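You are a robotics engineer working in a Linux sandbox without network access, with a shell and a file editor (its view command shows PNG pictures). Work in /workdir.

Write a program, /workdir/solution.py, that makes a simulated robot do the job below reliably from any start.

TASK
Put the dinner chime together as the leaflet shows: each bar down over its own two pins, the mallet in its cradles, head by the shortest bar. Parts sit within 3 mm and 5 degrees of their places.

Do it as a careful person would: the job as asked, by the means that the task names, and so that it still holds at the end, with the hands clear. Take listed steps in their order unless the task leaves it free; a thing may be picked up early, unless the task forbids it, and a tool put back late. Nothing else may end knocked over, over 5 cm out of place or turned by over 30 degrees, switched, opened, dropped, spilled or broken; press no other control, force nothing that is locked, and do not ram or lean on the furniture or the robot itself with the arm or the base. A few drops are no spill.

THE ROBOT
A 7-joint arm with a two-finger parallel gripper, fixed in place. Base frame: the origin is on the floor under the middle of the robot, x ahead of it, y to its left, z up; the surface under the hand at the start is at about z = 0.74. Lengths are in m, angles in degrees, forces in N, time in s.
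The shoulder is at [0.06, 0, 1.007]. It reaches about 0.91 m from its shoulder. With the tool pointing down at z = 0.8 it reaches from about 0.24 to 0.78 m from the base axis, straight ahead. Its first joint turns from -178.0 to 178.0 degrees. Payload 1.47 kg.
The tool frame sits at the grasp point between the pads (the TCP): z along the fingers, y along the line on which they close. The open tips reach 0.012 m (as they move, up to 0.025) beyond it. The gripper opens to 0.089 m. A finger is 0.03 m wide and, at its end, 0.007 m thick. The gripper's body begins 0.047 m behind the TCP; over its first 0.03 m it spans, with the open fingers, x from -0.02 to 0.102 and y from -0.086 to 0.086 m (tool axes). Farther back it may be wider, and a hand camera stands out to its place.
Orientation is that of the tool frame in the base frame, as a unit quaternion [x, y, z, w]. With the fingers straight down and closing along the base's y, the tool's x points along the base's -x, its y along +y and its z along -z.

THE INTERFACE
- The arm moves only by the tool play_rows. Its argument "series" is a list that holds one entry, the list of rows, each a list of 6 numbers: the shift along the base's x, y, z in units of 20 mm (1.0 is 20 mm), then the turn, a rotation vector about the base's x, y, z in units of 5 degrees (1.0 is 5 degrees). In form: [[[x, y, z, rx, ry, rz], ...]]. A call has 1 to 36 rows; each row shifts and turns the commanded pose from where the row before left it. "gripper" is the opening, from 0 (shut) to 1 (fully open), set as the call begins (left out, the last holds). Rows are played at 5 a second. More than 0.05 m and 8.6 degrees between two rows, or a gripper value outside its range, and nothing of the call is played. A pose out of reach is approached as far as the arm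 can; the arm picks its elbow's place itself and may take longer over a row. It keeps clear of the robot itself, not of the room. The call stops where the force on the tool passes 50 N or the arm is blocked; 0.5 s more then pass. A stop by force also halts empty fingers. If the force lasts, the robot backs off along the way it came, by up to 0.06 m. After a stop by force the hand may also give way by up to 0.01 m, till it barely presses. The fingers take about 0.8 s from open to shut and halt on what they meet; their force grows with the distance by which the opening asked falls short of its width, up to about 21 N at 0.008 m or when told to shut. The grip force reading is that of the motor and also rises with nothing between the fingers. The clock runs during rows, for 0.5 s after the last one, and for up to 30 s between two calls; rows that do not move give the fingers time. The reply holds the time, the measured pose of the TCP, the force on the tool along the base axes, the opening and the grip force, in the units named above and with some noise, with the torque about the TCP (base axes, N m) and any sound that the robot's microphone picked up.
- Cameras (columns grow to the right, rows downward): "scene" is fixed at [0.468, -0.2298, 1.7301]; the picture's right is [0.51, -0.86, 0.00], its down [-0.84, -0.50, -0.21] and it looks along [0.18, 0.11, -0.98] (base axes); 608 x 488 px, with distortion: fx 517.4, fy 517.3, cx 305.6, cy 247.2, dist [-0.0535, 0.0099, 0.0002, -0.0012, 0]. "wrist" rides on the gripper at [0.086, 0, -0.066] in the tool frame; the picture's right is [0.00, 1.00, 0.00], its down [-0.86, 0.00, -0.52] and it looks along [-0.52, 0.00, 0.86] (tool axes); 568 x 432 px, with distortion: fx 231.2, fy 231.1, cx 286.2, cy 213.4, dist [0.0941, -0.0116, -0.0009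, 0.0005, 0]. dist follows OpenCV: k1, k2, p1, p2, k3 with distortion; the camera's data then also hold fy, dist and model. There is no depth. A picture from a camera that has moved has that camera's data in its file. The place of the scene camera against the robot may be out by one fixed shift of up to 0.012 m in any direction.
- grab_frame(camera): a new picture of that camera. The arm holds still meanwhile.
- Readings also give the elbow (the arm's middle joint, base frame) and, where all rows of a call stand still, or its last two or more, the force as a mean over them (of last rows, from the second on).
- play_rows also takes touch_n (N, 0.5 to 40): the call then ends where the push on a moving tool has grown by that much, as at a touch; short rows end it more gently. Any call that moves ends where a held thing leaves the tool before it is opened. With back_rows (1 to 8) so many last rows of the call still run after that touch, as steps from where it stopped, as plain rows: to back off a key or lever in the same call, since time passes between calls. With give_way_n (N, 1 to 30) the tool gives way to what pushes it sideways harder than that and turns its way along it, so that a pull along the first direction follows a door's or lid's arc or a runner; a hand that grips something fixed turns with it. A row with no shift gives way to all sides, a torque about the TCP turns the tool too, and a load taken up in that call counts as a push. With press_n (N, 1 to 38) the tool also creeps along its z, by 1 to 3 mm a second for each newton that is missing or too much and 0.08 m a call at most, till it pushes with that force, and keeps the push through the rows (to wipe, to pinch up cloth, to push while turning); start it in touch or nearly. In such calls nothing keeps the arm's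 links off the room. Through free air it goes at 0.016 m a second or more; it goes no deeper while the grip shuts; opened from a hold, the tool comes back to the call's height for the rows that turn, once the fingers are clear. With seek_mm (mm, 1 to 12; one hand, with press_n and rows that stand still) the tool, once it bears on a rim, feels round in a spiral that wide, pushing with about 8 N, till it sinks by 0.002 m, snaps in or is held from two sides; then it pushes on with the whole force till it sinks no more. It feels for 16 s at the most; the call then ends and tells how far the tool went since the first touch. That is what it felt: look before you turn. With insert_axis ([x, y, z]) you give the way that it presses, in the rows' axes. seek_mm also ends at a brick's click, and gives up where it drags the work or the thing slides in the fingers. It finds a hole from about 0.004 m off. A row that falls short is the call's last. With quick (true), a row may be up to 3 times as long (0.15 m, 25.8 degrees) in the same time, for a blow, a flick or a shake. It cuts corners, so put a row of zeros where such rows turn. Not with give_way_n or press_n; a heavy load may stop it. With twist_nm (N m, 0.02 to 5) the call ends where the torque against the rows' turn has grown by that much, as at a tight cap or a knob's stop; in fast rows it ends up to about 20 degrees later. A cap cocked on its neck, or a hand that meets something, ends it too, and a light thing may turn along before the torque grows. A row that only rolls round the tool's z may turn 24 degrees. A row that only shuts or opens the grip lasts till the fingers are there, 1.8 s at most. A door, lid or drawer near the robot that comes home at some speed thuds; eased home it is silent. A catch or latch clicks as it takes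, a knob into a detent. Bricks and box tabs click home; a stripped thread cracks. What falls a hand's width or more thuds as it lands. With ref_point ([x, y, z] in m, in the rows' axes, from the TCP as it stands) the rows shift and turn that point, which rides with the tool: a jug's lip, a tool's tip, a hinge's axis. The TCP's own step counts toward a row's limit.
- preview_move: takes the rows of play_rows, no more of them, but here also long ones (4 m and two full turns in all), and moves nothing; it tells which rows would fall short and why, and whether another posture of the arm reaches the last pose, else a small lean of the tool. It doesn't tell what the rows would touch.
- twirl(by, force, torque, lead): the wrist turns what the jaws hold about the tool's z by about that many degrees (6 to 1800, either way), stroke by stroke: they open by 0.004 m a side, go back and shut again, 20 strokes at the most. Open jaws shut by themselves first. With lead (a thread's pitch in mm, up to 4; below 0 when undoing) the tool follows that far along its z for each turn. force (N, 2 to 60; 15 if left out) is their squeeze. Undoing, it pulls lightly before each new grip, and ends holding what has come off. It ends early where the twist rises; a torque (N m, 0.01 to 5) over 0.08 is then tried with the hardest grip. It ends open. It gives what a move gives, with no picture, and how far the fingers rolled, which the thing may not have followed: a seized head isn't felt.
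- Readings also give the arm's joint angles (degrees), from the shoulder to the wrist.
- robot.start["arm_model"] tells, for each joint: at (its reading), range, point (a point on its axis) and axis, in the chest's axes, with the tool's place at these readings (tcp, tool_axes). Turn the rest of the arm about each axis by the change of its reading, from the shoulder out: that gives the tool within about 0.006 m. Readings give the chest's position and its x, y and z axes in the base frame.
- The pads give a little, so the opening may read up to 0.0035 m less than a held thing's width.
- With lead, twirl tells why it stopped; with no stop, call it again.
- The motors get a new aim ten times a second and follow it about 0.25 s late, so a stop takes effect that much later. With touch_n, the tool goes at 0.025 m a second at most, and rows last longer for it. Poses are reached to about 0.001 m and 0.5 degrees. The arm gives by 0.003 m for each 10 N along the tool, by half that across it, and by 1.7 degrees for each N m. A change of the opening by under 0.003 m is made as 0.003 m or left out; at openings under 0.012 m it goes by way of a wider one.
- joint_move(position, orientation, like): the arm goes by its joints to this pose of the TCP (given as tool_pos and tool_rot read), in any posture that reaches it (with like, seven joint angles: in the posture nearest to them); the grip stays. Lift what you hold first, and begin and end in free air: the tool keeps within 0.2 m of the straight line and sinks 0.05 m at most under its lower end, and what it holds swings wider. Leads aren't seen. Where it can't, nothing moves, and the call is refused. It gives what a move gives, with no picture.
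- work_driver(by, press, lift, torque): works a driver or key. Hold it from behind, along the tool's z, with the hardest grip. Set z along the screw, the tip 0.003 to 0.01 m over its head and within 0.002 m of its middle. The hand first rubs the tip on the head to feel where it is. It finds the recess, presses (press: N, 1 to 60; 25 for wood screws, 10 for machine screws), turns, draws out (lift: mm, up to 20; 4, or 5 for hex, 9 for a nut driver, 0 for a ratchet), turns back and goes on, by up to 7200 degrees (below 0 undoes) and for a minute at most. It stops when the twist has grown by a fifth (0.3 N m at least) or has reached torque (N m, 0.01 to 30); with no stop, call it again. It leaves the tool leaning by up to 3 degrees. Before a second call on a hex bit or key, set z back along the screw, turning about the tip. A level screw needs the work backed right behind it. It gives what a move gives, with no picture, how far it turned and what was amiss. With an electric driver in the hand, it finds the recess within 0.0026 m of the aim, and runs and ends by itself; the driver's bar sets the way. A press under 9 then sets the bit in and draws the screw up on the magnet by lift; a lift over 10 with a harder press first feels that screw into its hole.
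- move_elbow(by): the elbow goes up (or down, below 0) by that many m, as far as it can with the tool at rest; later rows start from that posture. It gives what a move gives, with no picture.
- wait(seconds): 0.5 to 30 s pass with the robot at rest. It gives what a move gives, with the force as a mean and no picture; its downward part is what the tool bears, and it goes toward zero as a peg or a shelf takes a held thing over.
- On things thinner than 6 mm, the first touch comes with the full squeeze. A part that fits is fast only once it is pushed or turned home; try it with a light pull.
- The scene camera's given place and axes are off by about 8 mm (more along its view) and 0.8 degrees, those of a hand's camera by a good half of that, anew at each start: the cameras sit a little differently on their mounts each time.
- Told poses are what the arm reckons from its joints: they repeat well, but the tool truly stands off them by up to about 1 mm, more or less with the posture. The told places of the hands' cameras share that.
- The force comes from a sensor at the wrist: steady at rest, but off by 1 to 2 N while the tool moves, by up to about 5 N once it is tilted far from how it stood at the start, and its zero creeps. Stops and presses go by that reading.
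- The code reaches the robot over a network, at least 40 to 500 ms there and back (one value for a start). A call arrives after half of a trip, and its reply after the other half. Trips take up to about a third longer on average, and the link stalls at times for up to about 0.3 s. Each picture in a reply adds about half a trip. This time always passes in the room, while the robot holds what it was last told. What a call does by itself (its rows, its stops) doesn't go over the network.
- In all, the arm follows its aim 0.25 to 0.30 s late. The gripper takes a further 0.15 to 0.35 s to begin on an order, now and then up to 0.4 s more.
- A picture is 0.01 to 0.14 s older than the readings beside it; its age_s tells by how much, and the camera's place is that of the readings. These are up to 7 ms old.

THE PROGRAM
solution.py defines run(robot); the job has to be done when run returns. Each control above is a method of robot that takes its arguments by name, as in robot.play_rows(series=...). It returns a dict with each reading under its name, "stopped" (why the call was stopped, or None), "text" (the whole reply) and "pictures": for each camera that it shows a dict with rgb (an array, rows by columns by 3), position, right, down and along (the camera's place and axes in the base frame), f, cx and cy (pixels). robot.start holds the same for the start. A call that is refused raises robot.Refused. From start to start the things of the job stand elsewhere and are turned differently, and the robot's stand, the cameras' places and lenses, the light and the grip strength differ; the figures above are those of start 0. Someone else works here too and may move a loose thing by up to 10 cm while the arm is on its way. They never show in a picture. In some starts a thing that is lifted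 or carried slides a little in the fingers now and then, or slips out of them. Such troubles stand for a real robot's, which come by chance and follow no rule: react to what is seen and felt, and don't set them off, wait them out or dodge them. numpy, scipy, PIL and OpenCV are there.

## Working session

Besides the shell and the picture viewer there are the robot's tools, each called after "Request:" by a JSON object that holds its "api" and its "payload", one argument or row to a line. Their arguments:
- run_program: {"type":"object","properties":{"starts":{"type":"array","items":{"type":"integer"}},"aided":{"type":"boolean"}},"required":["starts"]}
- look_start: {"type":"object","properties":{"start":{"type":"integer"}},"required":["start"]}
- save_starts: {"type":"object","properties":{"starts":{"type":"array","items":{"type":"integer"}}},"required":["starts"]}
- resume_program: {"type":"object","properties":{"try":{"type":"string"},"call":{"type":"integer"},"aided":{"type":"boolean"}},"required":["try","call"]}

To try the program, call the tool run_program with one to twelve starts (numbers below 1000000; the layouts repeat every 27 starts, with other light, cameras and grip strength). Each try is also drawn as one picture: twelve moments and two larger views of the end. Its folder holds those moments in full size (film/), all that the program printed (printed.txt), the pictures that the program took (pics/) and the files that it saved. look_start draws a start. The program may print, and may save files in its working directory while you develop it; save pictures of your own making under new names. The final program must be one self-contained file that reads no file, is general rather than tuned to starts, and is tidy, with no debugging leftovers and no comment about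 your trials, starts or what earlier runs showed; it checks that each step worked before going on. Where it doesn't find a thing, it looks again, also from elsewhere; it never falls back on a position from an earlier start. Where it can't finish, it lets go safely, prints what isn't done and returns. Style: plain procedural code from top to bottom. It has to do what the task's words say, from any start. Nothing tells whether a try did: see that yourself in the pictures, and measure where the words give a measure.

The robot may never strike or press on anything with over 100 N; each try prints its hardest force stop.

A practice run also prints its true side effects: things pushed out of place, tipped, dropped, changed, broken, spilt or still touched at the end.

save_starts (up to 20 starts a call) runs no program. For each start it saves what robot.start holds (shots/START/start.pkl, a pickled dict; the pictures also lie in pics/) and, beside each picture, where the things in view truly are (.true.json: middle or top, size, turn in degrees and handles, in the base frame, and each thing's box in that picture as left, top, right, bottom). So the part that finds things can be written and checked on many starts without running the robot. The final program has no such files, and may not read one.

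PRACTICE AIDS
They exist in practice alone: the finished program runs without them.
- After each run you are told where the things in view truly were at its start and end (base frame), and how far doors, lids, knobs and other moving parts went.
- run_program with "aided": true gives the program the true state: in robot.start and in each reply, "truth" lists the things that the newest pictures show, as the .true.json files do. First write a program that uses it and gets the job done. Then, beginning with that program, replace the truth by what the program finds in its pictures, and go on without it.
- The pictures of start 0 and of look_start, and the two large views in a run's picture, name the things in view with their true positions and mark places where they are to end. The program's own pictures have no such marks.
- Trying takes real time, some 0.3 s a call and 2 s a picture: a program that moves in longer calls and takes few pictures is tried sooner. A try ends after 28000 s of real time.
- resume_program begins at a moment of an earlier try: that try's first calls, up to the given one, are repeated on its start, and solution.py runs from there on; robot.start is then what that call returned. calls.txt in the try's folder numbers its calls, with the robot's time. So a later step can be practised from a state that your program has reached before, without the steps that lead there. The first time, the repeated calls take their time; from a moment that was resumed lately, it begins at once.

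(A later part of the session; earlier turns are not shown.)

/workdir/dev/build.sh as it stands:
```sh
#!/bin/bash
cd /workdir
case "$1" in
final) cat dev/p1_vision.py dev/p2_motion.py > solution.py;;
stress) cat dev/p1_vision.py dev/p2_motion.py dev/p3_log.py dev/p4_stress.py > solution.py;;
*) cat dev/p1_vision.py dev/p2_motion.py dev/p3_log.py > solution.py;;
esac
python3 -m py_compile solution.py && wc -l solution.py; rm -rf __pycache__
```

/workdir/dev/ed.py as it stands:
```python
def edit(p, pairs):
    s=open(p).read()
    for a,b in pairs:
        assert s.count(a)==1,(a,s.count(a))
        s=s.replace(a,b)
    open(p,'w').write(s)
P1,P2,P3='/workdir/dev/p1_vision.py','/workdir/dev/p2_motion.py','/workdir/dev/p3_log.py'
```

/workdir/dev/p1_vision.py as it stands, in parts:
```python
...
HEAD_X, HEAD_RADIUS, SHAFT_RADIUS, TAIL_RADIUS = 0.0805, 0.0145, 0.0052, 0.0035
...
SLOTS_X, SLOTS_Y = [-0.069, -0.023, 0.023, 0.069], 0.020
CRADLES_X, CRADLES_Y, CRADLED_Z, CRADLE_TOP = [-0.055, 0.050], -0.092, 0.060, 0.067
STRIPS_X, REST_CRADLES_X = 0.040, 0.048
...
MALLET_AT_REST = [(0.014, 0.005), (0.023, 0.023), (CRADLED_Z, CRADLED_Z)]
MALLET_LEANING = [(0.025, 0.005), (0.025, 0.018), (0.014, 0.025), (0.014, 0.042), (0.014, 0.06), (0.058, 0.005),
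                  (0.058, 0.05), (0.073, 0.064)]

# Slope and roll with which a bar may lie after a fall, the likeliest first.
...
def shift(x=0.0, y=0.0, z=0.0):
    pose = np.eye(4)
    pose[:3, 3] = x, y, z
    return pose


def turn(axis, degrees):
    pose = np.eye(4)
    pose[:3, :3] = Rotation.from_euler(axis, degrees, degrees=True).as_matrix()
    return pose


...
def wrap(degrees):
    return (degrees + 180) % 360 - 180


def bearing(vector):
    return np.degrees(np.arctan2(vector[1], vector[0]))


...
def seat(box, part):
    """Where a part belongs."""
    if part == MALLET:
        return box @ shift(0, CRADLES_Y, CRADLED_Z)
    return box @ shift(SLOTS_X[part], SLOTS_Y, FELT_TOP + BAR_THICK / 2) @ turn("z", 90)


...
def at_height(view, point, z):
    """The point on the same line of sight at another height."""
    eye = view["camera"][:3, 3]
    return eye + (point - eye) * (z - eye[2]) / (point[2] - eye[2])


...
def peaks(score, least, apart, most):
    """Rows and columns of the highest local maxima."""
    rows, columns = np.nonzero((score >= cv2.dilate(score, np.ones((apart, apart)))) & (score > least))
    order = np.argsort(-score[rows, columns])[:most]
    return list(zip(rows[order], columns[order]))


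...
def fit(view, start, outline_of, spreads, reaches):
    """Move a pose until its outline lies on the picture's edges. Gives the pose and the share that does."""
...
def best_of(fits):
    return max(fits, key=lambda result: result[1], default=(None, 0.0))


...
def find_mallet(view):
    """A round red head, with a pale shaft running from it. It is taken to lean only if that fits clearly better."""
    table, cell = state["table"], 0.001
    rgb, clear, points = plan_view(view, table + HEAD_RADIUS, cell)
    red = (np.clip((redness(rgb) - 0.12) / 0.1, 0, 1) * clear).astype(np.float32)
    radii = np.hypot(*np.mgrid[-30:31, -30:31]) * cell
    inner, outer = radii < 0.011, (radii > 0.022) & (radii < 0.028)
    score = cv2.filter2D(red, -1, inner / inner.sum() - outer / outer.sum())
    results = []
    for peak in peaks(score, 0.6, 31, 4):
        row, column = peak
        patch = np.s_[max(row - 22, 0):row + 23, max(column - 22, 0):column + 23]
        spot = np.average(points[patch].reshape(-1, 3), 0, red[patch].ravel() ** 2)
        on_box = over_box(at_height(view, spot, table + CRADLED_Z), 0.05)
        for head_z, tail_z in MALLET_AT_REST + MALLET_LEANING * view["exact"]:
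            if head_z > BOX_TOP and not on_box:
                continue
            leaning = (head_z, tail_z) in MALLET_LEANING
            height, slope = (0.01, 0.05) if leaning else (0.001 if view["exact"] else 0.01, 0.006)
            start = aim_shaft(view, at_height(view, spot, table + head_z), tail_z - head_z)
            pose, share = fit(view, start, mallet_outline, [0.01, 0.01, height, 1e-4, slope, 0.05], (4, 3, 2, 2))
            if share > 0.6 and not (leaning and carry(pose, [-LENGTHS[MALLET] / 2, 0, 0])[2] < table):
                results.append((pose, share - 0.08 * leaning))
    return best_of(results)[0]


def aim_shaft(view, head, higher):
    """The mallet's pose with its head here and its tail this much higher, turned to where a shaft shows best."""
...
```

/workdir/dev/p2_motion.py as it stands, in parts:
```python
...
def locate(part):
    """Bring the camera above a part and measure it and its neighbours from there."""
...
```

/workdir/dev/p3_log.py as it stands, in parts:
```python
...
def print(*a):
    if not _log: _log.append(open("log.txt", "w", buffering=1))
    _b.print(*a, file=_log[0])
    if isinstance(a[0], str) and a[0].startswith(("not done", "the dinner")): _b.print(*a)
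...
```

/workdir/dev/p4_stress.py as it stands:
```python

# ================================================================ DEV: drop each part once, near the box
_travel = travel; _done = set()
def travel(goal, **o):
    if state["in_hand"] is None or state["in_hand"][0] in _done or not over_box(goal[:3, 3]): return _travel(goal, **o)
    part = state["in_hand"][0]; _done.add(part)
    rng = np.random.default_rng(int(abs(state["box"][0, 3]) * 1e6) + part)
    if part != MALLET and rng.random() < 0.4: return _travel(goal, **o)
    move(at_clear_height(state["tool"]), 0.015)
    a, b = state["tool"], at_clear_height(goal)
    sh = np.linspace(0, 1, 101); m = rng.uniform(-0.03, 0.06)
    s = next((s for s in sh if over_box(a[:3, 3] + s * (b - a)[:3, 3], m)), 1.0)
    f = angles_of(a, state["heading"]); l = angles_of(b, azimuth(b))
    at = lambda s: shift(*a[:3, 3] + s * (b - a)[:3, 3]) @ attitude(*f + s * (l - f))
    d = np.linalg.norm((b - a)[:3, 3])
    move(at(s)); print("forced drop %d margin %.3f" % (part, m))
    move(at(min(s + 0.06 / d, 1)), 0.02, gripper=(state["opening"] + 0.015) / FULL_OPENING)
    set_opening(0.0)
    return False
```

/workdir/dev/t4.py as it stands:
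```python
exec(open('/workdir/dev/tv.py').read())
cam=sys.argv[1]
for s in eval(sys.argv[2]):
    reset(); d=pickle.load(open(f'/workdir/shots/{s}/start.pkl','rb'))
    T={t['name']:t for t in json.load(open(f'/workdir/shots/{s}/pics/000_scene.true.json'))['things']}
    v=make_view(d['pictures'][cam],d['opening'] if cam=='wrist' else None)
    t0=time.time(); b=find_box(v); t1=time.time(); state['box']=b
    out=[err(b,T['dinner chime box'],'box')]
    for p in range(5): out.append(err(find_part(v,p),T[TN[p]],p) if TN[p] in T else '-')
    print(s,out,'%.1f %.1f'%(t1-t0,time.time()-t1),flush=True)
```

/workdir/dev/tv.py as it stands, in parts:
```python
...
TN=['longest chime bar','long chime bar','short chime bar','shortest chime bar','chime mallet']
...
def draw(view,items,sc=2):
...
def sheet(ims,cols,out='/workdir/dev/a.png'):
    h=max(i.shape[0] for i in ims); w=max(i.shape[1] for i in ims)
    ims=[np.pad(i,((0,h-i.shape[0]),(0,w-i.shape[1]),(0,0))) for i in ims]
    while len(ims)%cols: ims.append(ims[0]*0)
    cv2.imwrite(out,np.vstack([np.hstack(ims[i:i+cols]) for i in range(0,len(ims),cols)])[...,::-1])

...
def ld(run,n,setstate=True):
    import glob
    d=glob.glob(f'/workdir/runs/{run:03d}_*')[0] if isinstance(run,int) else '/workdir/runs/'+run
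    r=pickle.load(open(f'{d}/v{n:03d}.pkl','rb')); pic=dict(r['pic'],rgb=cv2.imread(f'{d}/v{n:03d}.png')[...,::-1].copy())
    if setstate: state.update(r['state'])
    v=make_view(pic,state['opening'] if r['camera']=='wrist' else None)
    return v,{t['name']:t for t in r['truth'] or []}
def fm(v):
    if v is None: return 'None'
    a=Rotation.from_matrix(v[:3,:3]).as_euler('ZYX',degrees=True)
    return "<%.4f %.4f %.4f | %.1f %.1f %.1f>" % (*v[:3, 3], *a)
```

View /workdir/dev/a.png

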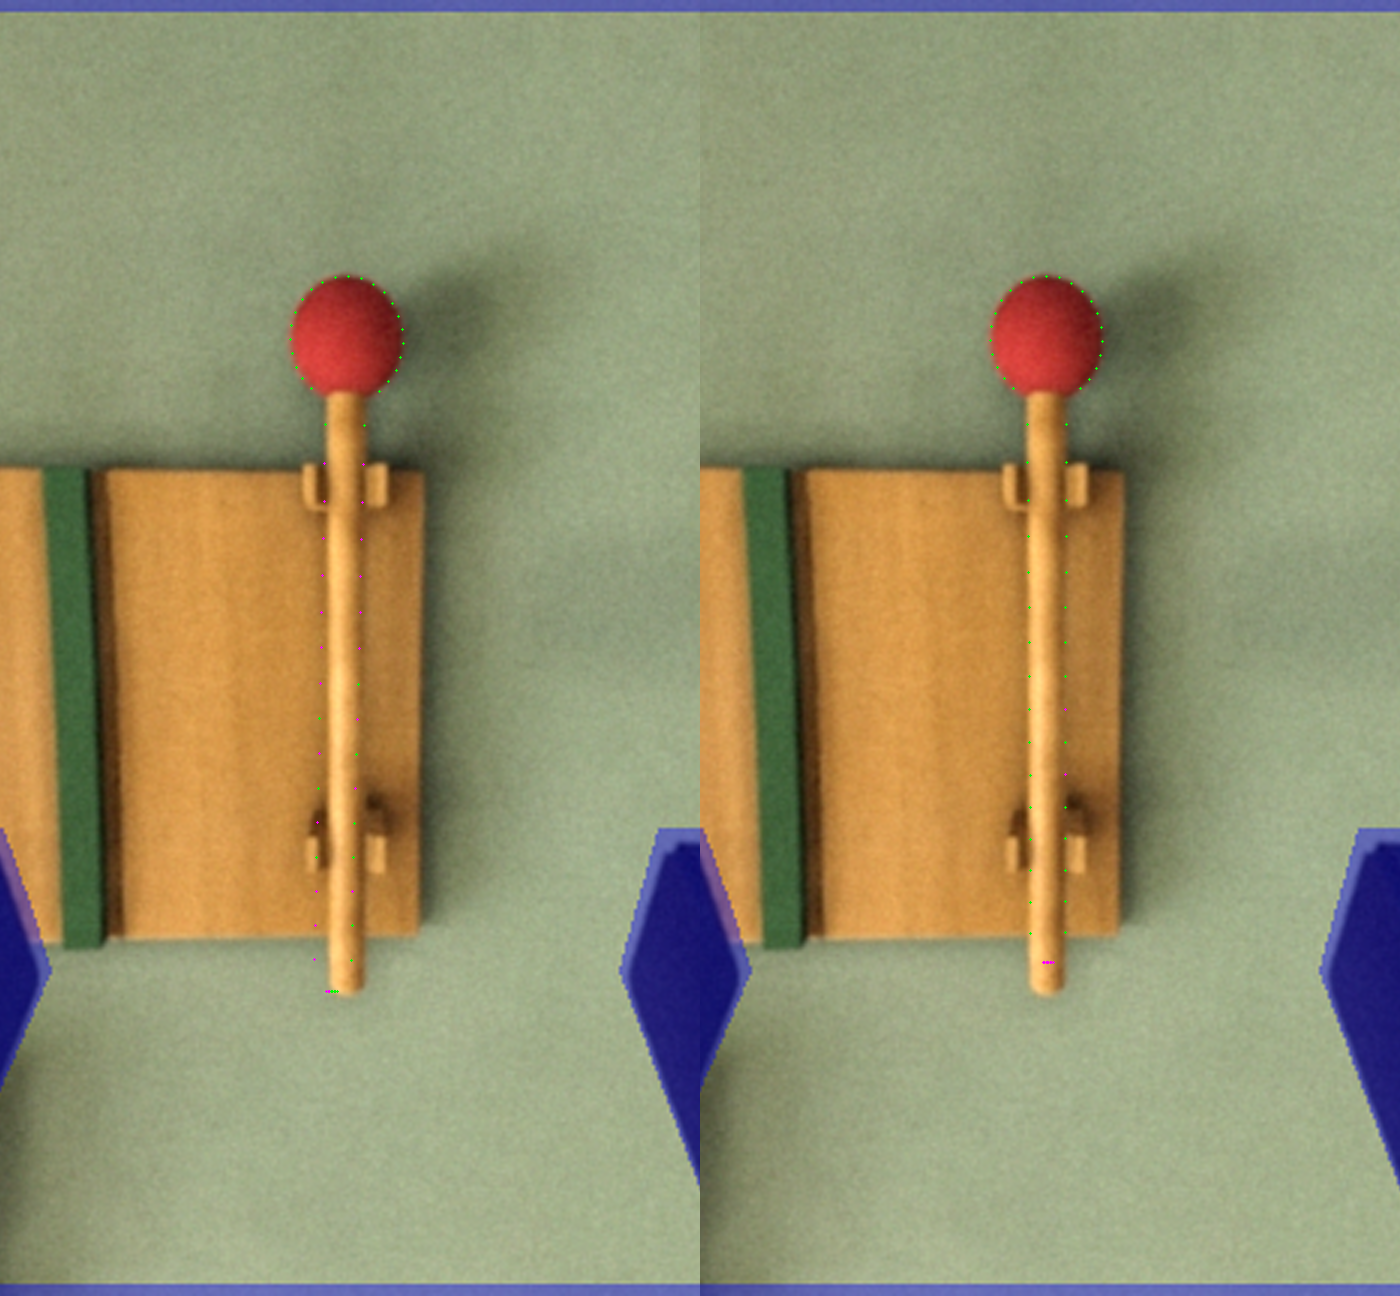

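```bash
cd /workdir; cat dev/ed.py; cat > dev/t20.py <<'E'
# replay find_mallet on every picture that locate() took for the mallet
exec(open('/workdir/dev/tv.py').read()); exec(open('/workdir/dev/p2_motion.py').read())
import glob,re,os
from multiprocessing import Pool
def job(d):
    run=os.path.basename(d); L=open(d+'/log.txt').read().split('\n'); ns=[]; part=None
    for l in L:
        m=re.match(r'\s+#(\d+) picture',l)
        if m: n=int(m[1])
        if l.startswith('>> fit_part'): part=int(l[13]); var=int(l[16])
        if l.startswith('>> pick') and part==4: ns.append((n,var))
    out=[]
    for n,var in ns:
        v,T=ld(run,n); t=time.process_time(); p=find_mallet(v); t=time.process_time()-t
        if TN[4] not in T: continue
        if p is None: out.append((run,n,var,t,99,99,99,99)); continue
        e=p[:3,:3].T@(p[:3,3]-T[TN[4]]['centre'])*1e3
        out.append((run,n,var,t,*e,wrap(bearing(p[:3,0])-T[TN[4]]['yaw'])))
    return out
ds=[d for p in sys.argv[1:] for d in sorted(glob.glob('/workdir/runs/'+p+'*')) if os.path.exists(d+'/log.txt')]
R=sum(Pool(2).map(job,ds),[]); A=np.array([r[2:] for r in R],float)
print(len(A),'time',A[:,1].mean().round(2),'median',np.median(A[:,2:],0).round(2),'p90',np.percentile(abs(A[:,2:]),90,axis=0).round(2))
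for r in R:
    if max(abs(r[4]),abs(r[5]))>2.5 or abs(r[6])>2.5 or abs(r[7])>1.2: print(r[:3],np.round(r[4:],1))
E
python3 dev/t20.py 008 009 010 011 012 013
```

```text
def edit(p, pairs):
    s=open(p).read()
    for a,b in pairs:
        assert s.count(a)==1,(a,s.count(a))
        s=s.replace(a,b)
    open(p,'w').write(s)
P1,P2,P3='/workdir/dev/p1_vision.py','/workdir/dev/p2_motion.py','/workdir/dev/p3_log.py'
153 time 0.37 median [ 0.19 -0.02 -0.16 -0.09] p90 [1.28 1.27 7.79 0.6 ]
('010_start16', 148, 1) [ 3.2  1.3 -5.7 -0.4]
('011_start0', 335, 1) [ 0.9 -3.1 -8.7  1.8]
('011_start0', 383, 2) [ 0.6  0.5 -4.5 -0.2]
('011_start0', 433, 3) [ 0.7  0.3 -4.1  0. ]
('011_start0', 451, 4) [ -0.8  -0.3 -15.4  -0.2]
('011_start0', 471, 5) [ -8.6  -2.3 -33.6   1.2]
('011_start0', 504, 0) [ -6.4  -2.  -31.1   1. ]
('011_start0', 524, 1) [ -6.6  -2.2 -31.5   1.2]
('011_start0', 536, 2) [  1.3  -0.5 -18.5   0.1]
('011_start35', 157, 1) [ 1.6 -0.9 -7.1 -0.8]
('011_start35', 184, 2) [ 1.4 -0.6 -5.1 -0.8]
('011_start37', 241, 1) [-1.   0.3 -3.4 -0.1]
('012_start0', 211, 1) [-2.2 -1.4 -8.8  0.6]
('012_start10', 258, 2) [ 0.8 -0.4 -6.5  0.1]
('012_start5', 203, 0) [ 1.1  0.4 -9.4 -0.2]
('012_start5', 211, 1) [ 0.8 -0.1 -9.5 -0.1]
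('012_start5', 218, 2) [ 1.   0.3 -9.2 -0.1]
('012_start5', 226, 3) [ 0.9 -0.  -8.7 -0.1]
('012_start5', 233, 4) [ 0.9  0.1 -8.6 -0.1]
('012_start5', 241, 5) [ 0.8 -0.3 -8.3 -0.1]
('012_start5', 251, 0) [ 0.8  0.3 -7.8 -0.1]
('012_start5', 259, 1) [ 0.7  0.1 -8.7 -0.1]
('012_start5', 266, 2) [ 1.1  0.2 -8.4 -0.1]
('013_start36', 102, 0) [ 0.9  0.9 -7.7 -0.4]
```

```bash
cd /workdir; python3 - <<'E'
exec(open('/workdir/dev/ed.py').read())
edit(P1,[('''    """Rows and columns of the highest local maxima."""
    rows, columns = np.nonzero((score >= cv2.dilate(score, np.ones((apart, apart)))) & (score > least))
    order = np.argsort(-score[rows, columns])[:most]
    return list(zip(rows[order], columns[order]))
''','''    """Rows and columns of the highest local maxima; a flat top counts once."""
    tops, found = np.argwhere((score >= cv2.dilate(score, np.ones((apart, apart)))) & (score > least)), []
    for top in sorted(map(tuple, tops), key=lambda place: -score[place]):
        if len(found) < most and all(np.abs(np.subtract(top, other)).max() > apart / 2 for other in found):
            found.append(top)
    return found
'''),
('''            start = aim_shaft(view, at_height(view, spot, table + head_z), tail_z - head_z)
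            pose, share = fit(view, start, mallet_outline, [0.01, 0.01, height, 1e-4, slope, 0.05], (4, 3, 2, 2))
''','''            spreads = [0.01, 0.01, height, 1e-4, slope, 0.05]
            aimed = aim_shaft(view, at_height(view, spot, table + head_z), tail_z - head_z)
            starts = [aimed @ shift(HEAD_X) @ turn("z", aside) @ shift(-HEAD_X) for aside in (0, -1.2, 1.2)]
            pose, share = best_of(fit(view, start, mallet_outline, spreads, (4, 3, 2, 2)) for start in starts)
''')])
E
python3 dev/t20.py 008 009 010 011 012 013
```

```text
153 time 0.38 median [ 0.1  -0.03 -0.07 -0.11] p90 [1.26 1.24 2.04 0.6 ]
('010_start11', 261, 1) [-0.9  0.4 -3.1 -0.2]
('010_start16', 148, 1) [ 2.8  2.1 -9.6 -1. ]
('011_start0', 335, 1) [ 0.9 -3.1 -8.7  1.8]
('011_start0', 383, 2) [ 0.6  0.5 -4.5 -0.2]
('011_start0', 433, 3) [ 0.7  0.3 -4.1  0. ]
('011_start0', 451, 4) [ -0.8  -0.3 -15.4  -0.2]
('011_start0', 471, 5) [ -8.6  -2.3 -33.6   1.2]
('011_start0', 504, 0) [ -7.8  -2.  -31.9   1.1]
('011_start0', 524, 1) [ -0.3  -0.2 -16.5  -0.5]
('011_start0', 536, 2) [-16.7  -0.8 -32.3   0.4]
('011_start35', 157, 1) [ 1.6 -0.9 -7.1 -0.8]
('011_start35', 184, 2) [ 1.4 -0.6 -5.1 -0.8]
('011_start37', 241, 1) [-1.   0.3 -3.4 -0.1]
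('012_start0', 211, 1) [-2.2 -1.4 -8.8  0.6]
('012_start10', 258, 2) [ 0.8 -0.4 -6.5  0.1]
```

```bash
cd /workdir; cat > dev/t21.py <<'E'
exec(open('/workdir/dev/tv.py').read()); exec(open('/workdir/dev/p2_motion.py').read())
ims=[]
_b=best_of
for run,n in [('010_start16',148),('011_start35',157),('012_start0',211),('012_start10',258),('011_start0',471),('011_start0',335)]:
    v,T=ld(run,n); p=find_mallet(v); print(run,n,T[TN[4]],fm(p),fit(v,p,mallet_outline,[1e-5]*6,(2,))[1])
    ims.append(draw(v,[(p,mallet_outline)],2)[50:750,330:830])
sheet(ims,3)
E
python3 dev/t21.py
```

```text
010_start16 148 {'name': 'chime mallet', 'centre': [0.698, -0.242, 0.784], 'size': [0.19, 0.029, 0.029], 'yaw': -12.0, 'tilt': 24, 'foot_top_z': [0.733, 0.834]} <0.6984 -0.2398 0.7740 | -13.0 17.0 0.4> 0.9583333333333333
011_start35 157 {'name': 'chime mallet', 'centre': [0.49, -0.277, 0.788], 'size': [0.19, 0.029, 0.029], 'yaw': -69.0, 'tilt': 120, 'foot_top_z': [0.736, 0.84]} <0.4890 -0.2768 0.7807 | -69.8 16.3 0.3> 0.9149305555555556
012_start0 211 {'name': 'chime mallet', 'centre': [0.487, -0.194, 0.774], 'size': [0.19, 0.029, 0.029], 'yaw': -133.0, 'tilt': 118, 'foot_top_z': [0.731, 0.818]} <0.4882 -0.1906 0.7655 | -132.4 7.4 -0.1> 1.0
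012_start10 258 {'name': 'chime mallet', 'centre': [0.496, -0.313, 0.78], 'size': [0.19, 0.029, 0.029], 'yaw': -88.0, 'tilt': 59, 'foot_top_z': [0.736, 0.823]} <0.4956 -0.3126 0.7735 | -87.9 11.0 0.1> 0.9714285714285714
011_start0 471 {'name': 'chime mallet', 'centre': [0.513, -0.122, 0.796], 'size': [0.19, 0.029, 0.029], 'yaw': -170.0, 'tilt': 120, 'foot_top_z': [0.73, 0.863]} <0.5245 -0.1174 0.7635 | -168.8 6.2 0.1> 0.828125
011_start0 335 {'name': 'chime mallet', 'centre': [0.478, -0.123, 0.775], 'size': [0.19, 0.029, 0.029], 'yaw': 172.0, 'tilt': 120, 'foot_top_z': [0.73, 0.82]} <0.4791 -0.1200 0.7663 | 173.8 10.9 -0.3> 0.9583333333333333
```

View /workdir/dev/a.png

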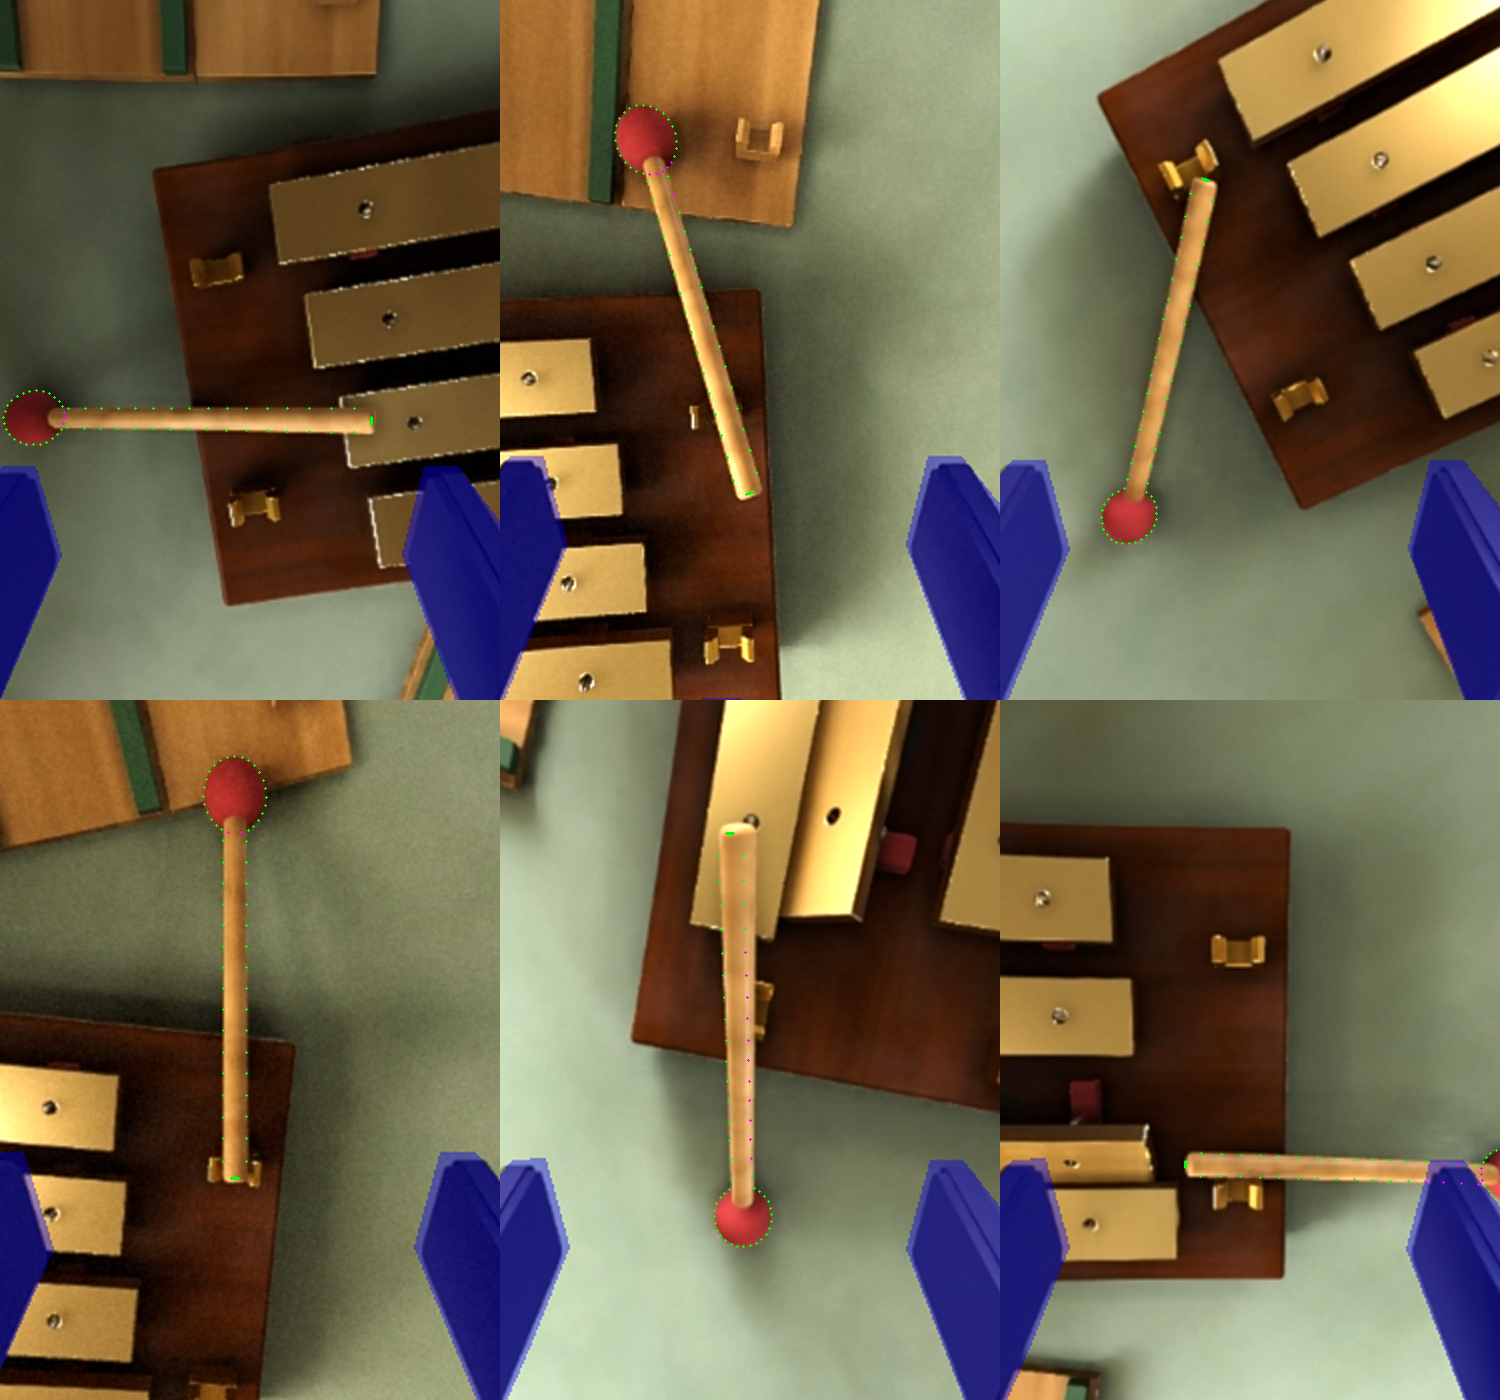

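```bash
cd /workdir; python3 - <<'E'
exec(open('/workdir/dev/ed.py').read())
edit(P1,[('''MALLET_LEANING = [(0.025, 0.005), (0.025, 0.018), (0.014, 0.025), (0.014, 0.042), (0.014, 0.06), (0.058, 0.005),
                  (0.058, 0.05), (0.073, 0.064)]
''','''MALLET_LEANING = [(0.014, 0.105), (0.014, 0.09), (0.014, 0.075), (0.014, 0.06), (0.014, 0.042), (0.014, 0.025),
                  (0.025, 0.075), (0.025, 0.018), (0.025, 0.005), (0.058, 0.05), (0.058, 0.005), (0.073, 0.064)]
'''),
('''CRADLES_X, CRADLES_Y, CRADLED_Z, CRADLE_TOP = [-0.055, 0.050], -0.092, 0.060, 0.067''',
 '''CRADLES_X, CRADLES_Y, CRADLE_TOP, CRADLED_X, CRADLED_Z = [-0.055, 0.050], -0.092, 0.067, -0.0004, 0.060'''),
('''box @ shift(0, CRADLES_Y, CRADLED_Z)''','''box @ shift(CRADLED_X, CRADLES_Y, CRADLED_Z)''')])
E
python3 dev/t20.py 008 009 010 011 012 013
```

```text
153 time 0.54 median [ 0.14 -0.03  0.02 -0.11] p90 [1.3  1.05 1.27 0.6 ]
('010_start11', 261, 1) [-0.9 -0.1  7.6  0.2]
('010_start24', 320, 1) [ 2.5 -1.5 -0.1 -1.1]
('011_start0', 383, 2) [ 0.6  0.5 -4.5 -0.2]
('011_start0', 433, 3) [ 0.7  0.3 -4.1  0. ]
('011_start26', 237, 1) [ 0.6 -0.8  3.8  0.3]
('011_start35', 157, 1) [ 1.7 -1.7  2.8 -0.1]
('011_start35', 184, 2) [ 1.7 -0.6  2.9 -0.8]
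('011_start37', 241, 1) [-1.   0.3 -3.4 -0.1]
('012_start0', 211, 1) [-2.2 -1.4 -8.8  0.6]
('012_start10', 258, 2) [ 0.8 -0.4 -6.5  0.1]
```

```bash
cd /workdir; dev/build.sh; python3 dev/t4.py scene "range(40)" 2>&1 | grep -c -E 'NONE|!!!'; python3 dev/t4.py scene "range(40)" 2>&1 | grep -E 'NONE|!!!' | cut -c1-200 | head -20
```

```text
1177 solution.py
14
8 ['-6,-2,12/-0.2', '10,-23,-26/0.2', '4,-1,-9/-0.0', '1,-11,-5/-0.4', '6,1,-15/-0.4', 'NONE'] 0.7 1.9
10 ['NONE', '12,9,8/0.3', '9,15,-1/0.4', 'NONE', '8,16,-3/0.5', '18,-1,-22/1.1'] 0.7 1.1
12 ['-8,-22,1/0.9', '-2,-25,-5/1.1', 'NONE', '-1,-26,-13/1.0', '-8,-16,-24/-0.4', '-6,-25,1/0.6'] 0.7 1.4
18 ['-10,9,5/0.2', '-7,5,-2/0.2', '-13,9,5/0.8', '-7,7,-0/0.3', '-12,12,-3/0.7', 'NONE'] 0.7 1.5
21 ['-3,-7,-4/0.5', '-2,-9,-7/0.3', '-0,-4,-10/-0.3', '-3,-8,-1/0.3', 'NONE', '-5,-8,-7/0.0'] 0.7 1.6
22 ['-4,27,10/0.1', '-2,25,2/0.1', '-6,24,25/0.7', '-1,26,2/-0.1', '-2,38,-7/0.7!!!', '-5,24,1/-0.4'] 0.7 1.7
27 ['-1,-16,8/-1.1', 'NONE', '5,-14,-0/-0.5', '-0,-22,1/-0.4', '8,-13,-6/-0.6', '-5,-15,8/-0.9'] 0.7 1.6
28 ['3,-11,-1/0.5', '12,-17,-14/0.6', '12,-6,-19/-0.8', '12,-14,-15/0.5', 'NONE', '4,-12,-1/-0.1'] 0.7 1.4
29 ['6,25,0/0.0', '3,16,7/-0.0', '2,28,4/0.7', '2,16,9/0.0', '2,36,4/0.9!!!', '0,13,18/-0.1'] 0.8 2.4
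32 ['6,12,5/0.2', '16,7,-16/-0.0', '16,15,-18/0.5', 'NONE', '16,16,-20/0.5', '13,7,-18/-0.4'] 0.8 1.4
33 ['7,-5,14/0.9', 'NONE', '3,-1,15/1.2', 'NONE', '4,-2,6/1.1', '9,-27,0/1.4'] 0.8 1.4
35 ['14,-20,-19/-0.3', 'NONE', '7,-10,1/-0.7', '13,-23,-16/1.3', '15,-15,-15/-0.5', '13,-21,-19/-3.6'] 0.8 1.6
37 ['12,10,6/-0.1', '12,8,-2/-0.2', 'NONE', '14,8,-5/-0.4', '21,10,-5/-1.3', '21,-3,-41/-0.4'] 0.8 2.0
39 ['19,17,-14/0.4', '14,8,1/0.4', 'NONE', '13,8,3/0.4', 'NONE', '9,7,3/-0.0'] 0.7 1.8
```

Request:
{"api": "run_program", "payload": {
  "starts": [100,101,102,103,104,105,106,107,108,109,110,111],
  "aided": true
}}

```text
start 100: the program ran to its end; ended at 293 s after 177 calls; force stops 0; side effects: none; picture: runs/016_start100/film.png
truly, at the start (base frame, m): dinner chime box middle [0.575, -0.274, 0.772], turned -84.0 degrees; longest chime bar middle [0.684, -0.541, 0.756], turned -77.0 degrees; long chime bar middle [0.611, -0.052, 0.756], turned -84.0 degrees; short chime bar middle [0.669, -0.473, 0.756], turned -77.0 degrees; shortest chime bar middle [0.604, 0.018, 0.756], turned -84.0 degrees; chime mallet middle [0.396, -0.491, 0.75], turned -39.0 degrees; left bar rest middle [0.608, -0.017, 0.746], turned -84.0 degrees
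truly, at the end (base frame, m): dinner chime box middle [0.575, -0.274, 0.772], turned -84.0 degrees; longest chime bar middle [0.589, -0.203, 0.794], turned -84.0 degrees; long chime bar middle [0.593, -0.249, 0.794], turned -84.0 degrees; short chime bar middle [0.598, -0.295, 0.794], turned -84.0 degrees; shortest chime bar middle [0.603, -0.34, 0.794], turned -84.0 degrees; chime mallet middle [0.484, -0.284, 0.8], turned -84.0 degrees
the dinner chime is together

start 101: the program ran to its end; ended at 200 s after 128 calls; force stops 0; side effects: none; picture: runs/016_start101/film.png
truly, at the start (base frame, m): dinner chime box middle [0.596, -0.181, 0.772], turned 80.0 degrees; longest chime bar middle [0.623, -0.442, 0.756], turned -74.0 degrees; long chime bar middle [0.705, 0.035, 0.756], turned -65.0 degrees; short chime bar middle [0.603, -0.375, 0.756], turned -74.0 degrees; shortest chime bar middle [0.675, 0.098, 0.756], turned -65.0 degrees; chime mallet middle [0.505, -0.461, 0.763], turned -74.0 degrees; right bar rest middle [0.57, -0.421, 0.754], turned -74.0 degrees
truly, at the end (base frame, m): dinner chime box middle [0.596, -0.181, 0.772], turned 80.0 degrees; longest chime bar middle [0.565, -0.246, 0.794], turned -100.0 degrees; long chime bar middle [0.573, -0.2, 0.794], turned -100.0 degrees; short chime bar middle [0.581, -0.156, 0.794], turned -100.0 degrees; shortest chime bar middle [0.589, -0.109, 0.794], turned -100.0 degrees; chime mallet middle [0.687, -0.198, 0.8], turned 80.0 degrees
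the dinner chime is together

start 102: the program ran to its end; ended at 268 s after 132 calls; force stops 0; side effects: none; picture: runs/016_start102/film.png
truly, at the start (base frame, m): dinner chime box middle [0.598, -0.215, 0.772], turned -95.0 degrees; longest chime bar middle [0.724, -0.468, 0.756], turned -62.0 degrees; long chime bar middle [0.636, -0.027, 0.756], turned -55.0 degrees; short chime bar middle [0.691, -0.406, 0.756], turned -62.0 degrees; shortest chime bar middle [0.596, 0.031, 0.756], turned -55.0 degrees; chime mallet middle [0.317, -0.43, 0.75], turned -15.0 degrees; left bar rest middle [0.616, 0.002, 0.746], turned -55.0 degrees
truly, at the end (base frame, m): dinner chime box middle [0.598, -0.215, 0.772], turned -95.0 degrees; longest chime bar middle [0.624, -0.148, 0.794], turned -95.0 degrees; long chime bar middle [0.62, -0.193, 0.794], turned -94.0 degrees; short chime bar middle [0.616, -0.239, 0.794], turned -95.0 degrees; shortest chime bar middle [0.613, -0.286, 0.794], turned -95.0 degrees; chime mallet middle [0.506, -0.208, 0.8], turned -95.0 degrees
the dinner chime is together

start 103: the program ran to its end; ended at 203 s after 128 calls; force stops 0; side effects: none; picture: runs/016_start103/film.png
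truly, at the start (base frame, m): dinner chime box middle [0.671, -0.265, 0.772], turned -86.0 degrees; longest chime bar middle [0.737, -0.545, 0.756], turned -98.0 degrees; long chime bar middle [0.663, -0.082, 0.756], turned -109.0 degrees; short chime bar middle [0.747, -0.476, 0.756], turned -98.0 degrees; shortest chime bar middle [0.686, -0.016, 0.756], turned -109.0 degrees; chime mallet middle [0.435, -0.519, 0.75], turned -68.0 degrees; left bar rest middle [0.675, -0.049, 0.746], turned -109.0 degrees
truly, at the end (base frame, m): dinner chime box middle [0.671, -0.265, 0.772], turned -86.0 degrees; longest chime bar middle [0.686, -0.194, 0.794], turned -86.0 degrees; long chime bar middle [0.69, -0.241, 0.794], turned -86.0 degrees; short chime bar middle [0.692, -0.286, 0.794], turned -86.0 degrees; shortest chime bar middle [0.697, -0.333, 0.794], turned -86.0 degrees; chime mallet middle [0.58, -0.272, 0.8], turned -86.0 degrees
the dinner chime is together

start 104: the program ran to its end; ended at 1062 s after 457 calls; force stops 1, the hardest at 50 N; side effects: none; picture: runs/016_start104/film.png
truly, at the start (base frame, m): dinner chime box middle [0.65, -0.21, 0.772], turned -91.0 degrees; longest chime bar middle [0.751, -0.476, 0.756], turned -57.0 degrees; long chime bar middle [0.685, -0.04, 0.756], turned -91.0 degrees; short chime bar middle [0.714, -0.417, 0.756], turned -57.0 degrees; shortest chime bar middle [0.687, 0.03, 0.756], turned -91.0 degrees; chime mallet middle [0.406, -0.326, 0.75], turned -106.0 degrees; left bar rest middle [0.686, -0.005, 0.746], turned -91.0 degrees
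truly, at the end (base frame, m): dinner chime box middle [0.651, -0.211, 0.772], turned -91.0 degrees; longest chime bar middle [0.673, -0.143, 0.794], turned -91.0 degrees; long chime bar middle [0.665, -0.203, 0.798], turned -91.0 degrees; short chime bar middle [0.67, -0.234, 0.794], turned -91.0 degrees; shortest chime bar middle [0.67, -0.281, 0.794], turned -91.0 degrees; chime mallet middle [0.559, -0.209, 0.8], turned -91.0 degrees
not done: long bar

start 105: the program ran to its end; ended at 328 s after 173 calls; force stops 0; side effects: none; picture: runs/016_start105/film.png
truly, at the start (base frame, m): dinner chime box middle [0.594, -0.183, 0.772], turned 7.0 degrees; longest chime bar middle [0.64, -0.43, 0.756], turned -90.0 degrees; long chime bar middle [0.502, 0.022, 0.756], turned -75.0 degrees; short chime bar middle [0.64, -0.36, 0.756], turned -90.0 degrees; shortest chime bar middle [0.484, 0.09, 0.756], turned -75.0 degrees; chime mallet middle [0.586, -0.604, 0.75], turned 118.0 degrees; left bar rest middle [0.493, 0.056, 0.746], turned -75.0 degrees; right bar rest middle [0.595, -0.395, 0.754], turned -90.0 degrees
truly, at the end (base frame, m): dinner chime box middle [0.594, -0.183, 0.772], turned 7.0 degrees; longest chime bar middle [0.524, -0.172, 0.794], turned -173.0 degrees; long chime bar middle [0.569, -0.166, 0.794], turned -174.0 degrees; short chime bar middle [0.614, -0.16, 0.794], turned -173.0 degrees; shortest chime bar middle [0.66, -0.156, 0.794], turned -173.0 degrees; chime mallet middle [0.605, -0.274, 0.8], turned 7.0 degrees; left bar rest middle [0.493, 0.056, 0.746], turned -75.0 degrees
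the dinner chime is together

start 106: the program ran to its end; ended at 236 s after 137 calls; force stops 0; side effects: none; picture: runs/016_start106/film.png
truly, at the start (base frame, m): dinner chime box middle [0.604, -0.187, 0.772], turned -83.0 degrees; longest chime bar middle [0.646, -0.469, 0.756], turned -99.0 degrees; long chime bar middle [0.654, 0.046, 0.756], turned -90.0 degrees; short chime bar middle [0.658, -0.399, 0.756], turned -99.0 degrees; shortest chime bar middle [0.654, 0.116, 0.756], turned -90.0 degrees; chime mallet middle [0.378, -0.434, 0.75], turned 135.0 degrees; left bar rest middle [0.654, 0.081, 0.746], turned -90.0 degrees
truly, at the end (base frame, m): dinner chime box middle [0.546, -0.17, 0.772], turned -83.0 degrees; longest chime bar middle [0.558, -0.098, 0.794], turned -83.0 degrees; long chime bar middle [0.564, -0.145, 0.794], turned -84.0 degrees; short chime bar middle [0.568, -0.19, 0.794], turned -83.0 degrees; shortest chime bar middle [0.575, -0.237, 0.794], turned -84.0 degrees; chime mallet middle [0.454, -0.18, 0.8], turned -84.0 degrees
the dinner chime is together

start 107: the program ran to its end; ended at 219 s after 129 calls; force stops 0; side effects: none; picture: runs/016_start107/film.png
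truly, at the start (base frame, m): dinner chime box middle [0.617, -0.172, 0.772], turned -86.0 degrees; longest chime bar middle [0.642, -0.453, 0.756], turned -52.0 degrees; long chime bar middle [0.68, 0.031, 0.756], turned -65.0 degrees; short chime bar middle [0.599, -0.398, 0.756], turned -52.0 degrees; shortest chime bar middle [0.65, 0.095, 0.756], turned -65.0 degrees; chime mallet middle [0.54, -0.514, 0.763], turned -52.0 degrees; left bar rest middle [0.665, 0.063, 0.746], turned -65.0 degrees
truly, at the end (base frame, m): dinner chime box middle [0.617, -0.172, 0.772], turned -86.0 degrees; longest chime bar middle [0.634, -0.102, 0.794], turned -87.0 degrees; long chime bar middle [0.636, -0.147, 0.794], turned -86.0 degrees; short chime bar middle [0.639, -0.193, 0.794], turned -86.0 degrees; shortest chime bar middle [0.641, -0.24, 0.794], turned -87.0 degrees; chime mallet middle [0.525, -0.178, 0.8], turned -87.0 degrees
the dinner chime is together

start 108: the program ran to its end; ended at 271 s after 144 calls; force stops 0; side effects: none; picture: runs/016_start108/film.png
truly, at the start (base frame, m): dinner chime box middle [0.637, -0.178, 0.772], turned -91.0 degrees; longest chime bar middle [0.697, -0.474, 0.756], turned -86.0 degrees; long chime bar middle [0.683, 0.009, 0.756], turned -111.0 degrees; short chime bar middle [0.692, -0.404, 0.756], turned -86.0 degrees; shortest chime bar middle [0.708, 0.075, 0.756], turned -111.0 degrees; chime mallet middle [0.439, -0.37, 0.75], turned 79.0 degrees; left bar rest middle [0.695, 0.042, 0.746], turned -111.0 degrees
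truly, at the end (base frame, m): dinner chime box middle [0.637, -0.178, 0.772], turned -91.0 degrees; longest chime bar middle [0.659, -0.109, 0.794], turned -91.0 degrees; long chime bar middle [0.659, -0.156, 0.794], turned -91.0 degrees; short chime bar middle [0.657, -0.202, 0.794], turned -91.0 degrees; shortest chime bar middle [0.657, -0.248, 0.794], turned -91.0 degrees; chime mallet middle [0.545, -0.176, 0.8], turned -91.0 degrees
the dinner chime is together

start 109: the program ran to its end; ended at 271 s after 163 calls; force stops 0; side effects: none; picture: runs/016_start109/film.png
truly, at the start (base frame, m): dinner chime box middle [0.602, -0.194, 0.772], turned -93.0 degrees; longest chime bar middle [0.632, -0.468, 0.756], turned -101.0 degrees; long chime bar middle [0.667, 0.01, 0.756], turned -95.0 degrees; short chime bar middle [0.645, -0.4, 0.756], turned -101.0 degrees; shortest chime bar middle [0.673, 0.08, 0.756], turned -95.0 degrees; chime mallet middle [0.373, -0.378, 0.75], turned 73.0 degrees; left bar rest middle [0.67, 0.045, 0.746], turned -95.0 degrees
truly, at the end (base frame, m): dinner chime box middle [0.602, -0.194, 0.772], turned -93.0 degrees; longest chime bar middle [0.625, -0.127, 0.794], turned -93.0 degrees; long chime bar middle [0.623, -0.172, 0.794], turned -93.0 degrees; short chime bar middle [0.621, -0.218, 0.794], turned -92.0 degrees; shortest chime bar middle [0.619, -0.265, 0.794], turned -93.0 degrees; chime mallet middle [0.51, -0.19, 0.8], turned -93.0 degrees
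the dinner chime is together

start 110: the program ran to its end; ended at 255 s after 143 calls; force stops 0; side effects: none; picture: runs/016_start110/film.png
truly, at the start (base frame, m): dinner chime box middle [0.715, -0.226, 0.772], turned -88.0 degrees; longest chime bar middle [0.683, -0.494, 0.756], turned -98.0 degrees; long chime bar middle [0.654, -0.045, 0.756], turned -100.0 degrees; short chime bar middle [0.693, -0.425, 0.756], turned -98.0 degrees; shortest chime bar middle [0.666, 0.024, 0.756], turned -100.0 degrees; chime mallet middle [0.568, -0.462, 0.763], turned -98.0 degrees; left bar rest middle [0.66, -0.01, 0.746], turned -100.0 degrees
truly, at the end (base frame, m): dinner chime box middle [0.715, -0.226, 0.772], turned -88.0 degrees; longest chime bar middle [0.734, -0.157, 0.794], turned -88.0 degrees; long chime bar middle [0.734, -0.201, 0.794], turned -88.0 degrees; short chime bar middle [0.737, -0.249, 0.794], turned -88.0 degrees; shortest chime bar middle [0.738, -0.294, 0.794], turned -88.0 degrees; chime mallet middle [0.623, -0.229, 0.8], turned -88.0 degrees
the dinner chime is together

start 111: the program ran to its end; ended at 245 s after 132 calls; force stops 0; side effects: none; picture: runs/016_start111/film.png
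truly, at the start (base frame, m): dinner chime box middle [0.651, -0.229, 0.772], turned -79.0 degrees; longest chime bar middle [0.627, -0.524, 0.756], turned -112.0 degrees; long chime bar middle [0.636, -0.037, 0.756], turned -80.0 degrees; short chime bar middle [0.653, -0.459, 0.756], turned -112.0 degrees; shortest chime bar middle [0.624, 0.032, 0.756], turned -80.0 degrees; chime mallet middle [0.523, -0.465, 0.763], turned -112.0 degrees; left bar rest middle [0.63, -0.002, 0.746], turned -80.0 degrees
truly, at the end (base frame, m): dinner chime box middle [0.563, -0.231, 0.772], turned -80.0 degrees; longest chime bar middle [0.571, -0.159, 0.794], turned -80.0 degrees; long chime bar middle [0.58, -0.205, 0.794], turned -80.0 degrees; short chime bar middle [0.587, -0.249, 0.794], turned -80.0 degrees; shortest chime bar middle [0.596, -0.295, 0.794], turned -80.0 degrees; chime mallet middle [0.472, -0.246, 0.8], turned -80.0 degrees
the dinner chime is together
```

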